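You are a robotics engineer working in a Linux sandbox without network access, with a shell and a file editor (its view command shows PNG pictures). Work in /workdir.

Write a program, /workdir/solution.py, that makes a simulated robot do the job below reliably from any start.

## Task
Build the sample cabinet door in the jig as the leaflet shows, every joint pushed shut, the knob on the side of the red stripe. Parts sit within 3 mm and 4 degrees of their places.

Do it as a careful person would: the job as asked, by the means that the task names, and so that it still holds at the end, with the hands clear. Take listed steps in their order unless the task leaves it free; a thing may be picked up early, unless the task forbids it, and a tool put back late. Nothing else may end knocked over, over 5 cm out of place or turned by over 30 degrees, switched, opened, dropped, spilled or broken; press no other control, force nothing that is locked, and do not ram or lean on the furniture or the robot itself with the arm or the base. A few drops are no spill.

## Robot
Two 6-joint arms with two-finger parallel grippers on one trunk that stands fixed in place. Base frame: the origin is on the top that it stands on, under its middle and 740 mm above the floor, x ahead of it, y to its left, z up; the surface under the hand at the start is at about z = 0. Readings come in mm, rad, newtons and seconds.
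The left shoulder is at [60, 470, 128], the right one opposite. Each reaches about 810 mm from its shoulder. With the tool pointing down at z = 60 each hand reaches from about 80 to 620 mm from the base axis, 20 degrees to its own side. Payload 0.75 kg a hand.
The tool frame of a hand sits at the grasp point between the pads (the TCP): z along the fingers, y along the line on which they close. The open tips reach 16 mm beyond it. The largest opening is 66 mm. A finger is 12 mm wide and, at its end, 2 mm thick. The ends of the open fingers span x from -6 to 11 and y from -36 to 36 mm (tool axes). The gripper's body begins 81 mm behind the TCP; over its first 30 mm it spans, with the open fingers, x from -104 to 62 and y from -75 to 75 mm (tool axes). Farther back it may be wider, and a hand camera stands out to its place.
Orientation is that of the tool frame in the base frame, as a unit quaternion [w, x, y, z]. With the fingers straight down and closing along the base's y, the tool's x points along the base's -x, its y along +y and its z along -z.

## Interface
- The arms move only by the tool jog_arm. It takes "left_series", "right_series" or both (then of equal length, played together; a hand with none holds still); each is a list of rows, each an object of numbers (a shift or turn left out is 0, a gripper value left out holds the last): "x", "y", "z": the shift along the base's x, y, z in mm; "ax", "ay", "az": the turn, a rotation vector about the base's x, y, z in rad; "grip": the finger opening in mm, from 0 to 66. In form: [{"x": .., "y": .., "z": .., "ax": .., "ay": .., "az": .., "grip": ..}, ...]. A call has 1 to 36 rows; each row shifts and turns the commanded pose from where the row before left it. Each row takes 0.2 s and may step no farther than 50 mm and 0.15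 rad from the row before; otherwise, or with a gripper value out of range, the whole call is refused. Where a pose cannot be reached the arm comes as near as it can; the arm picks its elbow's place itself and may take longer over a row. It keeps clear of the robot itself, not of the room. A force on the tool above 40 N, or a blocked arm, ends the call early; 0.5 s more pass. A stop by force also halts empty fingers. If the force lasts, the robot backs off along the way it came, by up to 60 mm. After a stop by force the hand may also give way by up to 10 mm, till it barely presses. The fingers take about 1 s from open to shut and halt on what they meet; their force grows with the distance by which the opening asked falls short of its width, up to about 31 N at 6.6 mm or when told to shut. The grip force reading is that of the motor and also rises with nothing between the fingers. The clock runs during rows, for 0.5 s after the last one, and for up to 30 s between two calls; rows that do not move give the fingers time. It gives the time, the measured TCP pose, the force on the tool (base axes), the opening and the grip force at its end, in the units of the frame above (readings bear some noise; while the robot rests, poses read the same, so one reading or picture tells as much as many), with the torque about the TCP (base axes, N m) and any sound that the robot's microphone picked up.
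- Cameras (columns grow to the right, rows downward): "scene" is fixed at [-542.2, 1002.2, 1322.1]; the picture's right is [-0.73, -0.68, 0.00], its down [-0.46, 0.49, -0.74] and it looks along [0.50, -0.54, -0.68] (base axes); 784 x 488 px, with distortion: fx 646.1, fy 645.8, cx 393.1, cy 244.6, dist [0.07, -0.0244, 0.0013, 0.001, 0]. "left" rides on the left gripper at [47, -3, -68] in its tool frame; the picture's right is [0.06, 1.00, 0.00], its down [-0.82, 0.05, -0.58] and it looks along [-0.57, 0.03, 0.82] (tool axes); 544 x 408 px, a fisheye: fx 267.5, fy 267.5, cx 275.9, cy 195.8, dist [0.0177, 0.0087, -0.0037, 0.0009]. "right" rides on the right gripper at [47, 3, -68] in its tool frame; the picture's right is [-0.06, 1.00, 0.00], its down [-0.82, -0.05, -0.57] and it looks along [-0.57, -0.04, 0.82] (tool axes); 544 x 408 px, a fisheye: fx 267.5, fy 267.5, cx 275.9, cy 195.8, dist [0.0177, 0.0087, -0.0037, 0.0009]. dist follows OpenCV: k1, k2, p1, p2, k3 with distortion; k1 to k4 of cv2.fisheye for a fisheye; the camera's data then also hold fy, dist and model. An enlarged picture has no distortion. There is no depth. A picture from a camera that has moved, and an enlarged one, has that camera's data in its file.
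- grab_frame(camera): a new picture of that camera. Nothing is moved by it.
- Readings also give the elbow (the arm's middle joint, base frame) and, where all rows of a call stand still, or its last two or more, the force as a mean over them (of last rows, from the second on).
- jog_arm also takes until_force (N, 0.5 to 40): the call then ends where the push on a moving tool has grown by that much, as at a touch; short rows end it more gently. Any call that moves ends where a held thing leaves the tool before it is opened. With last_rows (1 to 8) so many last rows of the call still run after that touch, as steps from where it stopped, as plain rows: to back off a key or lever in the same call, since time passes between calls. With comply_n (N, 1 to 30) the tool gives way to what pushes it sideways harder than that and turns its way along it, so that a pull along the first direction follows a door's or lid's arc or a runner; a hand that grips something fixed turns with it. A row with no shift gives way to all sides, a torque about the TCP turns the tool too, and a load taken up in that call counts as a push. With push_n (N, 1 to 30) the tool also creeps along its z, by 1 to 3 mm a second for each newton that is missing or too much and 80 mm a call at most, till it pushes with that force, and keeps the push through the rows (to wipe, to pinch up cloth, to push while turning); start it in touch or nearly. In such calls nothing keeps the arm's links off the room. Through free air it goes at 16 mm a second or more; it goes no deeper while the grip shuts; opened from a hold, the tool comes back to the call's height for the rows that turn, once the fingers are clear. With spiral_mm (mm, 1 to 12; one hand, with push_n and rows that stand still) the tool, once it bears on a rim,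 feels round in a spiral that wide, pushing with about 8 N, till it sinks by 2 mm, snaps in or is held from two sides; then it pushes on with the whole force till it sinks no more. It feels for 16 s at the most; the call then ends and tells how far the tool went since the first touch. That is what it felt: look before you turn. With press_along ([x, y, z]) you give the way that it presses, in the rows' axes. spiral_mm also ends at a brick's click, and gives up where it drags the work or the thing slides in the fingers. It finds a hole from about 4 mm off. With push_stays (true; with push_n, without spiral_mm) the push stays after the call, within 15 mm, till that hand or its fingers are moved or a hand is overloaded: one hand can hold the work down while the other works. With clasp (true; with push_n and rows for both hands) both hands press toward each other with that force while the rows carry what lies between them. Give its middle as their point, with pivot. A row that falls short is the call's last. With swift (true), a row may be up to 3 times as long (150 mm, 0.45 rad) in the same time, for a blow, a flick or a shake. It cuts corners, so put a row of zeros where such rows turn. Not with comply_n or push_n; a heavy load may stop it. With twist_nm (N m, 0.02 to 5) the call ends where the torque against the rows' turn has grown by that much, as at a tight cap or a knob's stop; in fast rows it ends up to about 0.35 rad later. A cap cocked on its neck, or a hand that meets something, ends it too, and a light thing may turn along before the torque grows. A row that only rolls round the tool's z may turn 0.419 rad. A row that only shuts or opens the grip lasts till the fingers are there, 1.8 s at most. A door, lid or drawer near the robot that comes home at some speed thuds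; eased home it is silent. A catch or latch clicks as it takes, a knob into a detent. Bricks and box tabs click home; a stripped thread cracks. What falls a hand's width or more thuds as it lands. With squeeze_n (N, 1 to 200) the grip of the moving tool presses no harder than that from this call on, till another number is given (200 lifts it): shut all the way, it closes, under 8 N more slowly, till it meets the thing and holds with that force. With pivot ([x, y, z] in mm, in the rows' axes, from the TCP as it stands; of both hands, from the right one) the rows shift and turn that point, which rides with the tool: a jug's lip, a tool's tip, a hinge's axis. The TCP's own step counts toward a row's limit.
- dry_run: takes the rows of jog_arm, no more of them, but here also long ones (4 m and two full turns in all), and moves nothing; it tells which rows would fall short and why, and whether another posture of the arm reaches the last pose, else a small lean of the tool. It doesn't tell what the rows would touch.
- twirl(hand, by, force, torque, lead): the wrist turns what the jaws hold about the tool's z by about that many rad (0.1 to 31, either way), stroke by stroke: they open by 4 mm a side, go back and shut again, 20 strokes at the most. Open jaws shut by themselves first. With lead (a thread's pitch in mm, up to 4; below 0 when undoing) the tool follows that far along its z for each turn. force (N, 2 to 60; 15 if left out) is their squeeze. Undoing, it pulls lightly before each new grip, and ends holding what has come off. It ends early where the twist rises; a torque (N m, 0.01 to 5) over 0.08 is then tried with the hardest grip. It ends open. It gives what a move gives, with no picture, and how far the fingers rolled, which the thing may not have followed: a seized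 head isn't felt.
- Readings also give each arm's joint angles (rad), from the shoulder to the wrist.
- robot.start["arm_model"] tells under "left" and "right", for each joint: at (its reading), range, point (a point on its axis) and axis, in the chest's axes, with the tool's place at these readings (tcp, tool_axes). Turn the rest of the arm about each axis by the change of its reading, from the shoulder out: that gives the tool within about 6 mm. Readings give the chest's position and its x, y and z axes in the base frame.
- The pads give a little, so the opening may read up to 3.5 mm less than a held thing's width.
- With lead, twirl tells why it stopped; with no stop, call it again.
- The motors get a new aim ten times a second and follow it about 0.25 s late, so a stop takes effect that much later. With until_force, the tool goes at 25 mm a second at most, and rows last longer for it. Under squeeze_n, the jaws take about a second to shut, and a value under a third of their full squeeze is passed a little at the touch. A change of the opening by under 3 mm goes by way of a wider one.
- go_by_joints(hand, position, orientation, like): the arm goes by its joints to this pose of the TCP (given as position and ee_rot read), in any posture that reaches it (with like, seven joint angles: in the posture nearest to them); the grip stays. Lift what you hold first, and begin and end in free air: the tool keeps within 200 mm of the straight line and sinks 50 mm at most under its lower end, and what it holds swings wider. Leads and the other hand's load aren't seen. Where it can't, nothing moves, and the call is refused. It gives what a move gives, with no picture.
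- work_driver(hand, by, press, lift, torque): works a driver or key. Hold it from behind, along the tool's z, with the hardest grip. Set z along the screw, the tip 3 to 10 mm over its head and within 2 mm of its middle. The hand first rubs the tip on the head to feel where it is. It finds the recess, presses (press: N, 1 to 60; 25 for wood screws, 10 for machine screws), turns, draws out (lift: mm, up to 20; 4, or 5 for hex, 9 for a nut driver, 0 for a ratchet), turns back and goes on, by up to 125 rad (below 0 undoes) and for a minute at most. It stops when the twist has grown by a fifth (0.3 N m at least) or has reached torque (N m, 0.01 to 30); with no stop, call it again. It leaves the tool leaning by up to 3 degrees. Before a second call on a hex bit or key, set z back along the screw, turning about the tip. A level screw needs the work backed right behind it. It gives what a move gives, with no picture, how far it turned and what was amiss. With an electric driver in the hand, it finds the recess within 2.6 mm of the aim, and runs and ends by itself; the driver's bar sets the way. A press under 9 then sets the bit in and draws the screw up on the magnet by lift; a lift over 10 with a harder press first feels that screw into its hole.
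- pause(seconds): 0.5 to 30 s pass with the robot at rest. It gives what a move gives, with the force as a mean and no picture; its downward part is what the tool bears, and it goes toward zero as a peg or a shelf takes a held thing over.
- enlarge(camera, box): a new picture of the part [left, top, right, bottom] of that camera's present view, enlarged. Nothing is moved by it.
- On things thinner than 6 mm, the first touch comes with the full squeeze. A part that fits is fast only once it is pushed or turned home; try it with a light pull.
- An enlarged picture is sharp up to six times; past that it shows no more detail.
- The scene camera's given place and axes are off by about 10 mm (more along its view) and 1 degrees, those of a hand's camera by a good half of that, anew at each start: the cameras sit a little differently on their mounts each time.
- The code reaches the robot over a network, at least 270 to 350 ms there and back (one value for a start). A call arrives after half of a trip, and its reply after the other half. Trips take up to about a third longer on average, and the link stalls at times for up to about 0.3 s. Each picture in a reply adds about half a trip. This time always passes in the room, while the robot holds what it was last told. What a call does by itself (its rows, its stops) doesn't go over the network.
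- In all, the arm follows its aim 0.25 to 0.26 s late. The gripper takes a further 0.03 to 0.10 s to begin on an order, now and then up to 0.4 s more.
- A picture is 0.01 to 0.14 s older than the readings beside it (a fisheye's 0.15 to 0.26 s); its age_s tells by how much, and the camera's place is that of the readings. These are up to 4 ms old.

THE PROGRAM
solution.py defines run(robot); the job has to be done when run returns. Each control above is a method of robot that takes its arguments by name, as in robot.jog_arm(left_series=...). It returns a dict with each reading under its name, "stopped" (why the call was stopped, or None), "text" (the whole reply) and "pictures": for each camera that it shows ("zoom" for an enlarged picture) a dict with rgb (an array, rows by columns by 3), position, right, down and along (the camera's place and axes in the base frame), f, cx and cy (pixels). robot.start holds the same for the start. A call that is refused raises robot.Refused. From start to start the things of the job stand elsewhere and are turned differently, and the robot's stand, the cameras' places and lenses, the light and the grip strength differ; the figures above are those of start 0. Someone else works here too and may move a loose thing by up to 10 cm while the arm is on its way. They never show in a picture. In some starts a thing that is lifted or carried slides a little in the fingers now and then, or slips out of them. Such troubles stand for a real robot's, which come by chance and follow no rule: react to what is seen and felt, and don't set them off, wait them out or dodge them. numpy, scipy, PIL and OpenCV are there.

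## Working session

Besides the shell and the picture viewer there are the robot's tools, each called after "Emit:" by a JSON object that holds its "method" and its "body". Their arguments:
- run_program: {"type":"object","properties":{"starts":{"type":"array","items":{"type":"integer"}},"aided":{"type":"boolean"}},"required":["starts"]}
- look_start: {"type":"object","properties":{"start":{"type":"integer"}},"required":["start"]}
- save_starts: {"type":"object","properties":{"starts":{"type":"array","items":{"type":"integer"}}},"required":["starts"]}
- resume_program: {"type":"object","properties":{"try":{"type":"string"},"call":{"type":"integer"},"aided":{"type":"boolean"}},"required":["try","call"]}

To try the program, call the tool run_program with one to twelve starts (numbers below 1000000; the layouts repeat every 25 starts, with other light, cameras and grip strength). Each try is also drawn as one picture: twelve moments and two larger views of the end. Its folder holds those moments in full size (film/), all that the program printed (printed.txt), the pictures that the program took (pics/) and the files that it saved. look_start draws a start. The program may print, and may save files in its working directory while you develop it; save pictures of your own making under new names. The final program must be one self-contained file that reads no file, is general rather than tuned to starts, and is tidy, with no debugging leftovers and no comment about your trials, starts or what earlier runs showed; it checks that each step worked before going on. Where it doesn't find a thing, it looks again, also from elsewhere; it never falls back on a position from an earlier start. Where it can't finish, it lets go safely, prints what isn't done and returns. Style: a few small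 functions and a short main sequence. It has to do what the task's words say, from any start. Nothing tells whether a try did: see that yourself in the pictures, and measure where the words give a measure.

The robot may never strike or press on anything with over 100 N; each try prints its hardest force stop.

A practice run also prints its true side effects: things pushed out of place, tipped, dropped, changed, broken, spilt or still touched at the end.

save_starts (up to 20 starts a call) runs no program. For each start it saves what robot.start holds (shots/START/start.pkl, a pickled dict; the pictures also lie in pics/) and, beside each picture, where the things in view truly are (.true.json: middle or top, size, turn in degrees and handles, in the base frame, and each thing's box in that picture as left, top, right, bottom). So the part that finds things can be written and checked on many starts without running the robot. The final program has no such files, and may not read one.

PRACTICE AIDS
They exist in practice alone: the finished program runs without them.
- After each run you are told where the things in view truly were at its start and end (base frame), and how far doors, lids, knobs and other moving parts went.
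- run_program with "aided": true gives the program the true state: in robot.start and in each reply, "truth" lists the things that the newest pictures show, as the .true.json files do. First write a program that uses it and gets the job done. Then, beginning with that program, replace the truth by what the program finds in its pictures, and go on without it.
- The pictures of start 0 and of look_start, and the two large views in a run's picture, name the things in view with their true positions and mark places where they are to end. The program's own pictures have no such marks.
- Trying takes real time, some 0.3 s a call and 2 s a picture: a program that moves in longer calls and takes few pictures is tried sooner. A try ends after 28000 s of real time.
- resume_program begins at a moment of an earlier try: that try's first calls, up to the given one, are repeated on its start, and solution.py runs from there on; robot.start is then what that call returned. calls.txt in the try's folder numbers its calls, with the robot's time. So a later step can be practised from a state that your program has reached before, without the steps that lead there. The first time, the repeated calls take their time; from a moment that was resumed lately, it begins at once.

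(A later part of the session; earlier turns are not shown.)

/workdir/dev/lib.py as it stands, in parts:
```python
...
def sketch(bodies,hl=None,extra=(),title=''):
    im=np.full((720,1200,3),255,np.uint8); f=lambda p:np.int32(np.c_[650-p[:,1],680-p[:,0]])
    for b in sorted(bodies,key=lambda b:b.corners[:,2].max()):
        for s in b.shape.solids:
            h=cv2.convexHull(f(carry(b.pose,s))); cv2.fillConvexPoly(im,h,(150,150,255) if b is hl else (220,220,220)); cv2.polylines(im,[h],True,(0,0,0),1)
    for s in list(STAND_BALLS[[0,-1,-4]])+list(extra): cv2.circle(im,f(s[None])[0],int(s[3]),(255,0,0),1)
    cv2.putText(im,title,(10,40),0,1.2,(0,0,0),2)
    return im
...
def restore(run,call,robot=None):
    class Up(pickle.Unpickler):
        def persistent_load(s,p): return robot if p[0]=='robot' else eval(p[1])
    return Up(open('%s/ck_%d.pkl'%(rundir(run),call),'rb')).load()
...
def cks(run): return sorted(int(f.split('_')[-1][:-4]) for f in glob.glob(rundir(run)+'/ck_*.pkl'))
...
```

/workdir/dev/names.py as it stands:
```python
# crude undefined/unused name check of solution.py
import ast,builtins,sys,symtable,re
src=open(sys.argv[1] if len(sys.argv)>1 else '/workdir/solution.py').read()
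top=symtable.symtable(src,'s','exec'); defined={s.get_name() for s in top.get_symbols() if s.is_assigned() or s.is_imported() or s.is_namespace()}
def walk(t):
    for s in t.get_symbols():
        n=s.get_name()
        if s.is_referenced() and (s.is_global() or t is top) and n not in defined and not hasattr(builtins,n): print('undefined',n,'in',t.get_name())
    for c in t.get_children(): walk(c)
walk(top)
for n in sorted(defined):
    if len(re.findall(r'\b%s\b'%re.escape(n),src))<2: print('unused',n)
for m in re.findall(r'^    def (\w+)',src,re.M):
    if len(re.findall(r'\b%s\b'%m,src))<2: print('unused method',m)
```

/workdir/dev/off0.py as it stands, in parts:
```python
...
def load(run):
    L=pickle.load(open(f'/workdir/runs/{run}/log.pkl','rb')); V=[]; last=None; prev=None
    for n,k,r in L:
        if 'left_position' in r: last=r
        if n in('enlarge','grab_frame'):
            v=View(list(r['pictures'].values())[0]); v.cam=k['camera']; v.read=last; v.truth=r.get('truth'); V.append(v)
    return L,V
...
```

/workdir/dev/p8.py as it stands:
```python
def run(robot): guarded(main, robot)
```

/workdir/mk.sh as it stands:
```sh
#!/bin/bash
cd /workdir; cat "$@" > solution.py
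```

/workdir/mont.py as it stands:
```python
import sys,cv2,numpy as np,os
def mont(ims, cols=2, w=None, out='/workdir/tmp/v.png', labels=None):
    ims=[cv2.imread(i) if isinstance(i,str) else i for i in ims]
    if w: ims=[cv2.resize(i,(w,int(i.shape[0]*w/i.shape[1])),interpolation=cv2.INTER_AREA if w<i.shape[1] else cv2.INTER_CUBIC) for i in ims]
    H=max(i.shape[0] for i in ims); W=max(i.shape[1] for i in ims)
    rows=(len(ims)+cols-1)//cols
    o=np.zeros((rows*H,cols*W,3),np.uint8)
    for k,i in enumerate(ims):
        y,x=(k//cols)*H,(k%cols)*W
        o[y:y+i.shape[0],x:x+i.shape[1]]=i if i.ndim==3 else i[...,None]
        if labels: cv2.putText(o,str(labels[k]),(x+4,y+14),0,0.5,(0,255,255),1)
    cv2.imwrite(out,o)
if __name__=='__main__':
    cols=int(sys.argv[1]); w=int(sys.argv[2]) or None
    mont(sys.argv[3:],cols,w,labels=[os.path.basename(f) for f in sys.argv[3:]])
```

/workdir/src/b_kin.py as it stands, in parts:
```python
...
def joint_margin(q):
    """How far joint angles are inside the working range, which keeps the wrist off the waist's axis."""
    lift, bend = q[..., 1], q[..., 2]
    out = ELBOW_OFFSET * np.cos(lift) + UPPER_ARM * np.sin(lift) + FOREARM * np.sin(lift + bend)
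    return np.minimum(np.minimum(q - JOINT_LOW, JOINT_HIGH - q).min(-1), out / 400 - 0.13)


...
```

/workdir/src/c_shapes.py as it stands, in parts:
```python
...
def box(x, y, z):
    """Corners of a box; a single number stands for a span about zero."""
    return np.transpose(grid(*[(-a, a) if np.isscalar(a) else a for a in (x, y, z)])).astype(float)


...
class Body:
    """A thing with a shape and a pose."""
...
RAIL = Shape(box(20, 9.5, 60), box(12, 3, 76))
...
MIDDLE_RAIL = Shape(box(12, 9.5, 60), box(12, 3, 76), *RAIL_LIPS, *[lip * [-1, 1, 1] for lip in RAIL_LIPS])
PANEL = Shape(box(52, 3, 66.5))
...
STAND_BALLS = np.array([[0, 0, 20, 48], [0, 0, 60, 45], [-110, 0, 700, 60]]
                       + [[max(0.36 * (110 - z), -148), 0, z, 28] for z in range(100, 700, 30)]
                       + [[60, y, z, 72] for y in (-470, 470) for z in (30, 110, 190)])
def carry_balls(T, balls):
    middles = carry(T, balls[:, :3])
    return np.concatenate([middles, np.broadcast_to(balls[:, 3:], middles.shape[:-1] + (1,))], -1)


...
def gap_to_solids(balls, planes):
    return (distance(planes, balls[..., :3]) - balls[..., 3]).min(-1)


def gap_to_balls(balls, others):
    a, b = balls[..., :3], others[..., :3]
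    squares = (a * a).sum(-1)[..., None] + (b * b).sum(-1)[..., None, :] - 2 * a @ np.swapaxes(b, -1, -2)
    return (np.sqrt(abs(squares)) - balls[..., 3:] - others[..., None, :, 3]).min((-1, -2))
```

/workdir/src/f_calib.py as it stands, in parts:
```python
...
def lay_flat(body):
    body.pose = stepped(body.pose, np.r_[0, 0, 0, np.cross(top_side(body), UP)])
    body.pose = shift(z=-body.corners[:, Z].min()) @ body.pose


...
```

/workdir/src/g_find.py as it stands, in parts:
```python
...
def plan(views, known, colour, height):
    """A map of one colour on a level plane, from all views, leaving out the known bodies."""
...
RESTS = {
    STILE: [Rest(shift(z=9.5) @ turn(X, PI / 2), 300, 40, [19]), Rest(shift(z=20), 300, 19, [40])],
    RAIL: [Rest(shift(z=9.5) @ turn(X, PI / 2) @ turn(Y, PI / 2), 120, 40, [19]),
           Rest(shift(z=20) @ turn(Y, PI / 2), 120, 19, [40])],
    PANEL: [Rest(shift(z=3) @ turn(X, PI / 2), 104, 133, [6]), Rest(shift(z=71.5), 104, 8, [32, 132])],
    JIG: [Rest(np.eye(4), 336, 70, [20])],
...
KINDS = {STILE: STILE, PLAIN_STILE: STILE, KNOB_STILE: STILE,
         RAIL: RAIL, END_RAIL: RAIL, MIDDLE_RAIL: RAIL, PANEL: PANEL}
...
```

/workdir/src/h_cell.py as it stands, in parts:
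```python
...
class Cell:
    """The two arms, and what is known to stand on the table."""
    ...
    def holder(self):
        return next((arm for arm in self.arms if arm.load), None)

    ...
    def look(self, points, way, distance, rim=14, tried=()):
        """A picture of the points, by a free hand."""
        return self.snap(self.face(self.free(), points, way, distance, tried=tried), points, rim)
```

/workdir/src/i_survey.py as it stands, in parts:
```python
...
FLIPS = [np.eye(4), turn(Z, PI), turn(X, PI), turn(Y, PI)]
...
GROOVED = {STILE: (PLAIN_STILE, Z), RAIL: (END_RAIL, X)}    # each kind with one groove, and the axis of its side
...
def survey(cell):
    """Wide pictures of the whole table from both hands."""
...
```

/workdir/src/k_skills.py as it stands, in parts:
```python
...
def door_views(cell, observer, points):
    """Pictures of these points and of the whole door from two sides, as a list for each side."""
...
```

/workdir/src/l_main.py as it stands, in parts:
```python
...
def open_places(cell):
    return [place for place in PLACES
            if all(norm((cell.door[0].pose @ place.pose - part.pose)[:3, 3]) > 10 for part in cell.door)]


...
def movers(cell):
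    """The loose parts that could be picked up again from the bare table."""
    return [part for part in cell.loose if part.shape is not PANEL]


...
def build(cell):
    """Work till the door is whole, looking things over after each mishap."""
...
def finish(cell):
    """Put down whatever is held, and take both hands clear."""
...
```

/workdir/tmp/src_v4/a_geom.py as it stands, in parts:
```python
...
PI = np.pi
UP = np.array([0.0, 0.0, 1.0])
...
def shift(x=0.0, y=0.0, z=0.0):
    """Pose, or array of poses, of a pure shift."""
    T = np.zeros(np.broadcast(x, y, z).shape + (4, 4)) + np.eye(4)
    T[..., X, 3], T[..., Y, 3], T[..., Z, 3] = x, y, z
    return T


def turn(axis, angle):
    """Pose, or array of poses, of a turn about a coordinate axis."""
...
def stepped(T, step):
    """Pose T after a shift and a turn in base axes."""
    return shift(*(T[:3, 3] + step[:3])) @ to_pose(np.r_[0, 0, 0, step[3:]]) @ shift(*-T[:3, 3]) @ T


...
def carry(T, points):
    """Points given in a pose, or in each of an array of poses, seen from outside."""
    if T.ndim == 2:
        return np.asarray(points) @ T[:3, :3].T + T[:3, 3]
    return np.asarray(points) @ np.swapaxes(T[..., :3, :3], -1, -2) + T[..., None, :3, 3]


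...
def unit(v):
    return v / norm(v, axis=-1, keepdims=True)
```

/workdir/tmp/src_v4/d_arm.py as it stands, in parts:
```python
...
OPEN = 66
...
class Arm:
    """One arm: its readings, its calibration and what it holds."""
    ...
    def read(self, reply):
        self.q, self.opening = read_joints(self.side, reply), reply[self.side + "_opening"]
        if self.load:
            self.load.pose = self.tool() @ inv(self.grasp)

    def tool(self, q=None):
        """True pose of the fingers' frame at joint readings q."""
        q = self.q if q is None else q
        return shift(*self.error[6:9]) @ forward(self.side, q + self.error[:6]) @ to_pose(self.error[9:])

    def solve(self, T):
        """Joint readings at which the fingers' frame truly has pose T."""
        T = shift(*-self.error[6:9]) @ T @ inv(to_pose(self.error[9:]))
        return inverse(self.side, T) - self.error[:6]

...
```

```bash
cd /workdir; cat dev/lib.py dev/sum.py dev/o.sh; ls runs | tr '\n' ' '; df -h . | tail -1
```

```text
import pickle,time,sys,glob,json,os
sys.path.insert(0,'/workdir')
for f in sorted(glob.glob('/workdir/src/*.py')): exec(compile(open(f).read(),f,'exec'))
from mont import mont
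np.set_printoptions(precision=2,suppress=True,linewidth=200)
def loadlog(run):
    d=glob.glob(f'/workdir/runs/{run}*')[0]; L=pickle.load(open(d+'/log.pkl','rb')); F=sorted(glob.glob(d+'/pics/*zoom.png'),key=lambda f:int(os.path.basename(f).split('_')[0])); i=0
    for n,k,r in L:
        if n=='enlarge' and i<len(F): r['pictures']['zoom']['file']=F[i]; i+=1
    return L
def rgb(p):
    if p['rgb'] is None: p['rgb']=np.ascontiguousarray(cv2.imread(p['file'])[:,:,::-1])
    return p
def draw(v,bodies,scale=2,occ=None):
    im=cv2.resize((v.rgb[:,:,::-1]*(0.75+0.25*(v.depth[...,None]==UNBLOCKED))).astype(np.uint8),None,fx=scale,fy=scale,interpolation=cv2.INTER_CUBIC)
    sol=np.vstack([b.planes for b in occ or bodies])
    for b in bodies:
        m=Marks(v,b,sol)
        for p,s in zip(m.pixels,m.spans):
            a,c=((p-s*.5+.5)*scale-.5)*16,((p+s*.5+.5)*scale-.5)*16
            cv2.line(im,a.astype(int),c.astype(int),(0,255,0),1,cv2.LINE_AA,4)
    return im
class Fake:
    def __init__(s,L): s.start=L[0][2]
def replay(L,arms):
    """yields (arm, other arm, box, picture, truth) with readings set"""
    for n,k,r in L[1:]:
        if 'left_position' in r:
            for a in arms.values(): a.read(r)
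        if n=='enlarge': yield arms[k['camera']],arms['left' if k['camera']=='right' else 'right'],k['box'],rgb(r['pictures']['zoom']),r.get('truth')
SURV=sorted(os.path.basename(d) for d in glob.glob('/workdir/runs/009*')+glob.glob('/workdir/runs/010*'))
def survey_views(run):
    L=loadlog(run); arms={h:Arm(Fake(L),h) for h in SIDES}; F={h:[] for h in SIDES}; arms['left'].other=arms['right']; arms['right'].other=arms['left']; V=[]; T={}
    for a,o,b,p,t in replay(L,arms):
        for x in t or []: T[(x['name'],round(x['centre'][0]/8),round(x['centre'][1]/8))]=x
        v=View(a,p)
        if b[0]==130:
            v.pose=a.eye; F[a.side]+=[(v,Body('f',f.shape,inv(a.tool())@f.pose)) for f in a.fingers()]
            if len(F[a.side])==4:
                a.eye=pickle.load(open(f'/workdir/tmp/eye_{run}.pkl','rb'))[a.side]
        else:
            v.wide=b[0]==95; V.append(v)
    return arms,V,list(T.values())
def truth_bodies(T):
    B=[]
    for x in T:
        n=x['name']; P=shift(*x['centre'])@turn(Z,np.radians(x['yaw']))
        if n=='plain stile': B.append(Body(n,PLAIN_STILE,P))
        if n=='knob stile': B.append(Body(n,KNOB_STILE,P@shift(y=9.5)))
        if n.endswith('rail') and x['tilt']==90 and x['centre'][2]<12: P[2,3]=9.5; B.append(Body(n,RAIL,P@turn(X,PI/2)))
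        if n=='rail holder': P[2,3]=0; B.append(Body(n,RAIL_HOLDER,P@turn(Z,PI/2)))
        if n=='panel holder': P[2,3]=0; B.append(Body(n,PANEL_HOLDER,P))
        if n=='door panel': B.append(Body(n,PANEL,P))
    return B
def calibrated(run):
    arms,V,T=survey_views(run); A=list(arms.values()); E,p=pickle.load(open(f'/workdir/tmp/cal_{run}.pkl','rb'))
    for a,e in zip(A,E): a.error=e
    for v in V: v.pose=v.arm.tool(v.q)@v.arm.eye
    return A,V,T,p
def nearest(T,b):
    c=[x for x in T if b.name.split()[-1] in x['name'].split()[-1] and (b.name in x['name'])]
    if not c: return None,999
    p=carry(b.pose,(b.shape.corners.min(0)+b.shape.corners.max(0))/2)
    x=min(c,key=lambda x:norm(p-x['centre'])); return x,norm(p-x['centre'])
def sketch(bodies,hl=None,extra=(),title=''):
    im=np.full((720,1200,3),255,np.uint8); f=lambda p:np.int32(np.c_[650-p[:,1],680-p[:,0]])
    for b in sorted(bodies,key=lambda b:b.corners[:,2].max()):
        for s in b.shape.solids:
            h=cv2.convexHull(f(carry(b.pose,s))); cv2.fillConvexPoly(im,h,(150,150,255) if b is hl else (220,220,220)); cv2.polylines(im,[h],True,(0,0,0),1)
    for s in list(STAND_BALLS[[0,-1,-4]])+list(extra): cv2.circle(im,f(s[None])[0],int(s[3]),(255,0,0),1)
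    cv2.putText(im,title,(10,40),0,1.2,(0,0,0),2)
    return im
def rundir(run): return sorted(glob.glob(f'/workdir/runs/{run}'))[-1]
def load_fits(run):
    d=rundir(run); VS,FS=pickle.load(open(d+'/fits.pkl','rb')); L=pickle.load(open(d+'/log.pkl','rb'))
    F=sorted(glob.glob(d+'/pics/*zoom.png'),key=lambda f:int(os.path.basename(f).split('_')[0])); N=[i for i,l in enumerate(L) if l[0]=='enlarge']
    for i,f in zip(N,F[len(F)-len(N):]):
        if i in VS: VS[i]['file']=f
    return VS,FS,L
def revive(VS,F,when='after'):
    T=[]
    for t,P in zip(F['things'],F[when]):
        if isinstance(t,tuple): T.append(Body(t[0],eval(t[1]),P))
        else:
            v=View.__new__(View); d=VS[t]; v.f,v.middle,v.pose,v.n,v.side=d['f'],d['middle'],P,t,d['side']; v.depth=np.float32(cv2.imdecode(d['depth'],-1) if 'depth' in d else (cv2.imdecode(d['free'],0)==255)*UNBLOCKED); v.rgb=np.ascontiguousarray(cv2.imread(d['file'])[:,:,::-1]); T.append(v)
    return T,[(T[a],T[b]) for a,b in F['pairs']],[Slack([T[m] for m in ms],p,s[:3],s[3:]) for ms,p,s in F['slacks']],[t for t in T if isinstance(t,Body)]
def label(im,s): cv2.putText(im,s,(4,16),0,.55,(0,255,255),1,cv2.LINE_AA); return im
def restore(run,call,robot=None):
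    class Up(pickle.Unpickler):
        def persistent_load(s,p): return robot if p[0]=='robot' else eval(p[1])
    return Up(open('%s/ck_%d.pkl'%(rundir(run),call),'rb')).load()
def scatter(sets,title='',size=260,lim=None):
    im=np.full((size,size,3),255,np.uint8); A=np.hstack([np.array(s,float) for s in sets])
    lo,hi=(np.percentile(A,.5,axis=1),np.percentile(A,99.5,axis=1)) if lim is None else np.array(lim,float).T; pad=(hi-lo)*.05+1e-9; lo=lo-pad; hi=hi+pad
    f=lambda x,y:(int((x-lo[0])/(hi[0]-lo[0])*size),int(size-(y-lo[1])/(hi[1]-lo[1])*size))
    cv2.line(im,f(0,lo[1]),f(0,hi[1]),(190,190,190)); cv2.line(im,f(lo[0],0),f(hi[0],0),(190,190,190))
    for s,c in zip(sets,[(255,0,0),(0,0,255),(0,160,0),(0,140,200),(160,0,160),(0,0,0)]*9):
        for x,y in zip(*s):
            if np.isfinite(x+y) and abs(x)+abs(y)<1e6: cv2.circle(im,f(x,y),1,c,-1)
    cv2.putText(im,title,(3,12),0,.4,(0,0,0)); cv2.putText(im,'x %.3g..%.3g y %.3g..%.3g'%(lo[0],hi[0],lo[1],hi[1]),(3,size-4),0,.38,(0,0,0)); cv2.rectangle(im,(0,0),(size-1,size-1),(0,0,0))
    return im

def rebuild(run,upto=None):
    """calibrated cell, wide views and later views of a run's first survey, and the truth at the start"""
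    L=loadlog(run); VS,FS=pickle.load(open(rundir(run)+'/fits.pkl','rb')); cell=Cell(Fake(L)); arms={a.side:a for a in cell.arms}; wide=[]; later=[]; T={}
    for F in FS:
        if len(F['things'])>1 and isinstance(F['things'][1],tuple) and F['things'][1][0]=='finger': arms[VS[F['things'][0]]['side']].eye=F['after'][0]
    for i,(n,k,r) in enumerate(L[:upto]):
        for x in r.get('truth') or []: T.setdefault((x['name'],round(x['centre'][0]/8),round(x['centre'][1]/8)),x) if len(wide)<17 and not later else 0
        if i and 'left_position' in r:
            for a in cell.arms: a.read(r)
        if n=='enlarge' and k['box']!=list(FINGER_BOX):
            if len(wide)==16 and upto is None: break
            v=View(arms[k['camera']],rgb(r['pictures']['zoom'])); v.n=i; (wide if len(wide)<16 else later).append(v)
    pts=calibrate(cell.arms,wide)
    for v in later: v.pose=v.arm.tool(v.q)@v.arm.eye
    return cell,wide,later,pts,list(T.values())
def cks(run): return sorted(int(f.split('_')[-1][:-4]) for f in glob.glob(rundir(run)+'/ck_*.pkl'))
def cell_at(run,call):
    c=max(k for k in cks(run) if k<=call); st=restore(run,c); return st[0]
def gap_report(cell,arm,q,opening=None):
    B=arm.balls(q,opening); out=[]
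    for b in [ROOM]+cell.bodies:
        g=distance(b.planes,B[:,:3])-B[:,3]; out.append((round(g.min()),b.name,int(g.argmin())))
    return sorted(out)[:3]

def view_at(L,cell,call):
    """the View of an enlarge call, made anew with the readings before it"""
    r=next(l[2] for l in L[call::-1] if 'left_position' in l[2])
    for a in cell.arms: a.load=None; a.read(r)
    v=View([a for a in cell.arms if a.side==L[call][1]['camera']][0],rgb(L[call][2]['pictures']['zoom'])); v.n,v.side=call,v.arm.side
    return v
# sum.py RUN... : near misses in the logs
import sys,re,glob,numpy as np,collections
np.set_printoptions(precision=2,suppress=True,linewidth=200)
S=collections.defaultdict(list)
nums=lambda s:[float(x) for x in re.findall(r'-?\d+\.?\d*',s)]
for d in sorted(x for a in sys.argv[1:] for x in glob.glob('/workdir/runs/'+a)):
    ev=[]
    for l in open(d+'/out.txt'):
        w=l.split()
        if len(w)<2 or w[0][0]!='[': continue
        v=nums(l)[1:]
        if w[1] in('Trouble:','STOP','EVENT','put','back','Not','Traceback'): ev.append(l.strip()[:110])
        if w[1]=='END': ev.append(' '.join(w[:6]))
        if w[1]=='fit':
            kind=[x for x in w if x in('stile','rail','panel')][0]; S[w[2]+' '+kind].append(v[:2])
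            if v[0]<=.5 or v[1]<=.42: ev.append(' '.join(w[:1]+w[2:w.index(kind)+3]))
        if w[1]=='reach': S['reach'].append([v[0],np.linalg.norm(v[1:3]),abs(v[3]),np.linalg.norm(v[4:7])])
        if w[1]=='grip': S['grip miss'].append(v[2:5])
        if w[1] in('lowered','pressed'): S[w[1]].append(np.abs([v[0],v[1],v[2] if abs(v[2])<50 else 0]))
        if w[1]=='door': S['door'] += [[x] for x in v[:5]]
    print(d.split('/')[-1],' | '.join(ev))
for k in sorted(S): A=np.array(S[k]); print(k.ljust(20),len(A),*[np.percentile(a,[0,10,50,90,100]) for a in A.T])
#!/bin/bash
# o.sh RUN from to : out.txt between calls
awk -v a=$2 -v b=$3 '{n=substr($1,2,length($1)-2)+0; if(n>=a&&n<=b) print}' /workdir/runs/$1/out.txt | grep -v "  reach" | sed 's/  */ /g; s/\[ /[/g' | cut -c1-170
003_start10 004_start2 005_start2 006_start2 006_start27 007_start2 008_start25 009_start50 009_start51 009_start52 009_start53 009_start54 009_start55 009_start56 009_start57 009_start58 009_start59 009_start60 009_start61 010_start62 010_start63 010_start64 010_start66 010_start68 010_start69 010_start70 010_start71 010_start72 010_start73 010_start74 011_start13 011_start22 011_start9 012_start13 012_start22 012_start9 013_start22 014_start22 015_start13 015_start22 015_start3 015_start9 016_start100 016_start101 016_start102 016_start103 016_start104 016_start105 016_start106 016_start107 016_start108 016_start109 016_start110 016_start111 017_start105 017_start106 017_start109 017_start111 018_start111 019_start112 019_start113 019_start114 019_start115 019_start116 019_start117 019_start118 019_start119 019_start120 019_start121 019_start122 019_start123 /dev/vda        252G  5.0G   77G   7% /
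```

```bash
cd /workdir; cat > dev/plan.py <<'EOF'
# plan.py SEED RUN... : planning alone, with motion and vision stubbed. SEED 0 = layout as it is, else perturbed
exec(open('/workdir/dev/lib.py').read())
import traceback, builtins
cv2.setNumThreads(1)
EV=[]; STAT={}
def note(*w):
    if w[0]=='put aside': EV.append('aside '+w[1])
def checkpoint(*a): pass
rel=force=lambda *a:0
def setq(arm,q):
    arm.q=arm.aim=np.array(q)
    if arm.load: arm.load.pose=arm.tool()@inv(arm.grasp)
def follow(arm,path):
    STAT['rows']+=len(path); m=joint_margin(np.array(path)).min()
    if m<-0.06: EV.append('margin %.2f %s'%(m,sys._getframe(2).f_code.co_name))
    setq(arm,path[-1])
Arm.follow=follow
Arm.drive=lambda arm,aims:setq(arm,aims[-1])
Arm.ease=lambda arm:None
Arm.press=lambda arm,n:None
def glide(arm,T,way,spot=None,blind=0): setq(arm,arm.solve(T)); return 0
Arm.glide=glide
def grip(arm,o): arm.opening=arm.width-1 if o==0 else min(o,OPEN)
Arm.grip=grip
class V:
    def __init__(s,arm): s.pose=arm.tool()@arm.eye; STAT['pics']+=1
Cell.picture=lambda cell,arm,box:V(arm)
def locate(cell,part,pairs,slacks,freedoms,least=0): return [1]
def measure(cell,observer,part):
    points=np.vstack([part.corners,part.corners-45*UP]); points=points[points[:,Z]<points[:,Z].min()+180]
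    door_views(cell,observer,points); return 0
def lower(arm,joint,offset): setq(arm,arm.solve(joint.pose@arm.grasp)); return 0
def groove_sign(cell,part,flip):
    pose=part.pose@flip; shape,axis=GROOVED[KINDS[part.shape]]
    if pose[Z,axis]<-0.7: EV.append('groove down in hand' if cell.holder() else ''); return 0.0
    side=np.eye(3)[axis]
    v=cell.look(carry(pose,20*side+box(60,9.5,60)*(1-side)),pose[:3,axis]+0.8*UP,220)
    c=unit(v.pose[:3,3]-pose[:3,3])@pose[:3,axis]
    if c<0.45: EV.append('groove view %.2f'%c)
    return 1.0 if flip is FLIPS[0] or part.shape is MIDDLE_RAIL else -1.0
def take_stock(cell): survey(cell)
_ho=hand_over
def hand_over(*a): STAT['pass']+=1; return _ho(*a)
def print(*a): EV.append(' '.join(a)[:70])
class R:
    class Refused(Exception): pass
def scatter_part(cell,part,rng):
    others=np.vstack([b.planes for b in cell.others(part)]); kind=KINDS[part.shape]
    for _ in range(500):
        if rng.random()<0.5:
            P=shift(*rng.uniform(-70,70,2),0)@stepped(part.pose,np.r_[0,0,0,0,0,rng.normal(0,.3)]); b=Body('',part.shape,P); lay_flat(b); P=b.pose
        else:
            rests=np.array([r.pose@f for r in RESTS[kind] for f in FLIPS]); rests=rests[abs(carry(rests,part.shape.corners)[...,Z].min(1))<0.1]
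            P=shift(*part.pose[:2,3]+rng.normal(0,30,2))@turn(Z,rng.uniform(0,2*PI))@rests[rng.integers(len(rests))]
        B=carry_balls(P,part.shape.balls)
        if gap_to_solids(B,others)>-2 and gap_to_balls(B,STAND_BALLS)>30: part.pose=P; return
def trial(run,seed):
    global RANDOM
    RANDOM=np.random.default_rng(seed); rng=np.random.default_rng([seed,int(run[-3:])]); EV.clear(); STAT.update(rows=0,pics=0,**{'pass':0}); t=time.time()
    cell=restore(run,cks(run)[0],R)[0]; cell.whim=np.zeros((3,3)); cell.slots=[p.pose for p in cell.loose if p.shape is PANEL]; cell.explored=True
    for a in cell.arms: a.width=OPEN
    for p in cell.loose:
        if KINDS[p.shape] is RAIL: p.front,p.back=(1,1) if p.shape is MIDDLE_RAIL else (1,-1) if rng.random()<0.6 else (0.3,-0.3)
    if seed:
        for k in rng.choice(5,2,replace=False): scatter_part(cell,movers(cell)[k],rng)
    else:
        try: survey(cell)
        except Failed as e: EV.append('SURVEY '+str(e))
    im=sketch(cell.bodies,title='%s %d'%(run,seed))
    try: build(cell); finish(cell)
    except Exception: EV.append(traceback.format_exc())
    ok=not open_places(cell)
    if not ok: cv2.imwrite('/workdir/tmp/plan_%s_%d.png'%(run,seed),np.hstack([im,sketch(cell.bodies)]))
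    ev=[(e,len(list(g))) for e,g in itertools.groupby(e for e in EV if e)]
    builtins.print(run,seed,'OK' if ok else 'FAIL',*STAT.values(),round(time.time()-t),'|',' | '.join(e+(' x%d'%n if n>1 else '') for e,n in ev)[:900],flush=True)
LAY=['016_start%d'%k for k in (100,101,102,103,104,107,108,110)]+['017_start%d'%k for k in (105,106,109,111)]+['019_start%d'%k for k in range(112,124) if k!=115]
if __name__=='__main__':
    for seed in eval(sys.argv[1]):
        for run in eval(sys.argv[2]): trial(run,seed)
EOF
export OMP_NUM_THREADS=1; (timeout 550 python dev/plan.py '[0]' 'LAY[::2]' > tmp/pl_a.txt 2>&1 &); timeout 550 python dev/plan.py '[0]' 'LAY[1::2]' > tmp/pl_b.txt 2>&1; sleep 5; cat tmp/pl_a.txt tmp/pl_b.txt | cut -c1-600
```

```text
016_start100 0 OK 3467 141 5 17 | aside knob stile
016_start102 0 OK 3094 129 2 14 | 
016_start104 0 OK 3270 132 3 15 | 
016_start108 0 OK 3304 132 3 14 | margin -0.20 go
017_start105 0 OK 3247 135 3 15 | aside knob stile
017_start109 0 OK 3420 140 5 15 | 
019_start112 0 OK 3029 130 3 14 | 
019_start114 0 OK 3101 132 3 15 | 
019_start117 0 OK 3111 135 4 16 | 
019_start119 0 OK 3048 127 2 15 | 
019_start121 0 OK 2847 129 1 15 | aside knob stile
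016_start101 0 OK 3101 130 3 16 | 
016_start103 0 OK 3592 141 5 16 | aside middle rail
016_start107 0 OK 3368 132 3 15 | 
016_start110 0 OK 3224 132 3 14 | 
017_start106 0 OK 3066 135 3 14 | aside middle rail
017_start111 0 OK 2924 127 2 15 | 
019_start113 0 OK 3412 137 4 15 | 
019_start116 0 OK 3485 141 5 17 | aside knob stile
019_start118 0 OK 3210 129 2 15 | 
019_start120 0 OK 3776 144 6 17 | aside middle rail
019_start122 0 OK 3378 132 3 16 | 
```

```bash
cd /workdir; export OMP_NUM_THREADS=1; (timeout 570 python dev/plan.py '[1,2,3]' 'LAY[::2]' > tmp/pl_a.txt 2>&1 &); timeout 570 python dev/plan.py '[1,2,3]' 'LAY[1::2]' > tmp/pl_b.txt 2>&1; sleep 3; cat tmp/pl_a.txt tmp/pl_b.txt | wc -l; cat tmp/pl_a.txt tmp/pl_b.txt | grep -E "FAIL|Trouble|margin|groove|Error" | cut -c1-500
```

```text
67
016_start108 1 OK 3029 118 3 15 | margin -0.20 go
016_start108 2 OK 2844 117 4 13 | margin -0.20 go
016_start108 3 OK 3246 121 4 14 | margin -0.20 go
```

```bash
cd /workdir; ./mk.sh src/*.py dev/harn.py dev/p8.py; python dev/names.py; export OMP_NUM_THREADS=1; nohup nice -n 19 python dev/plan.py 'range(4,12)' 'LAY' > tmp/pl_c.txt 2>&1 &
```

```text
unused restore
unused method __getattr__
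unused method persistent_id
```

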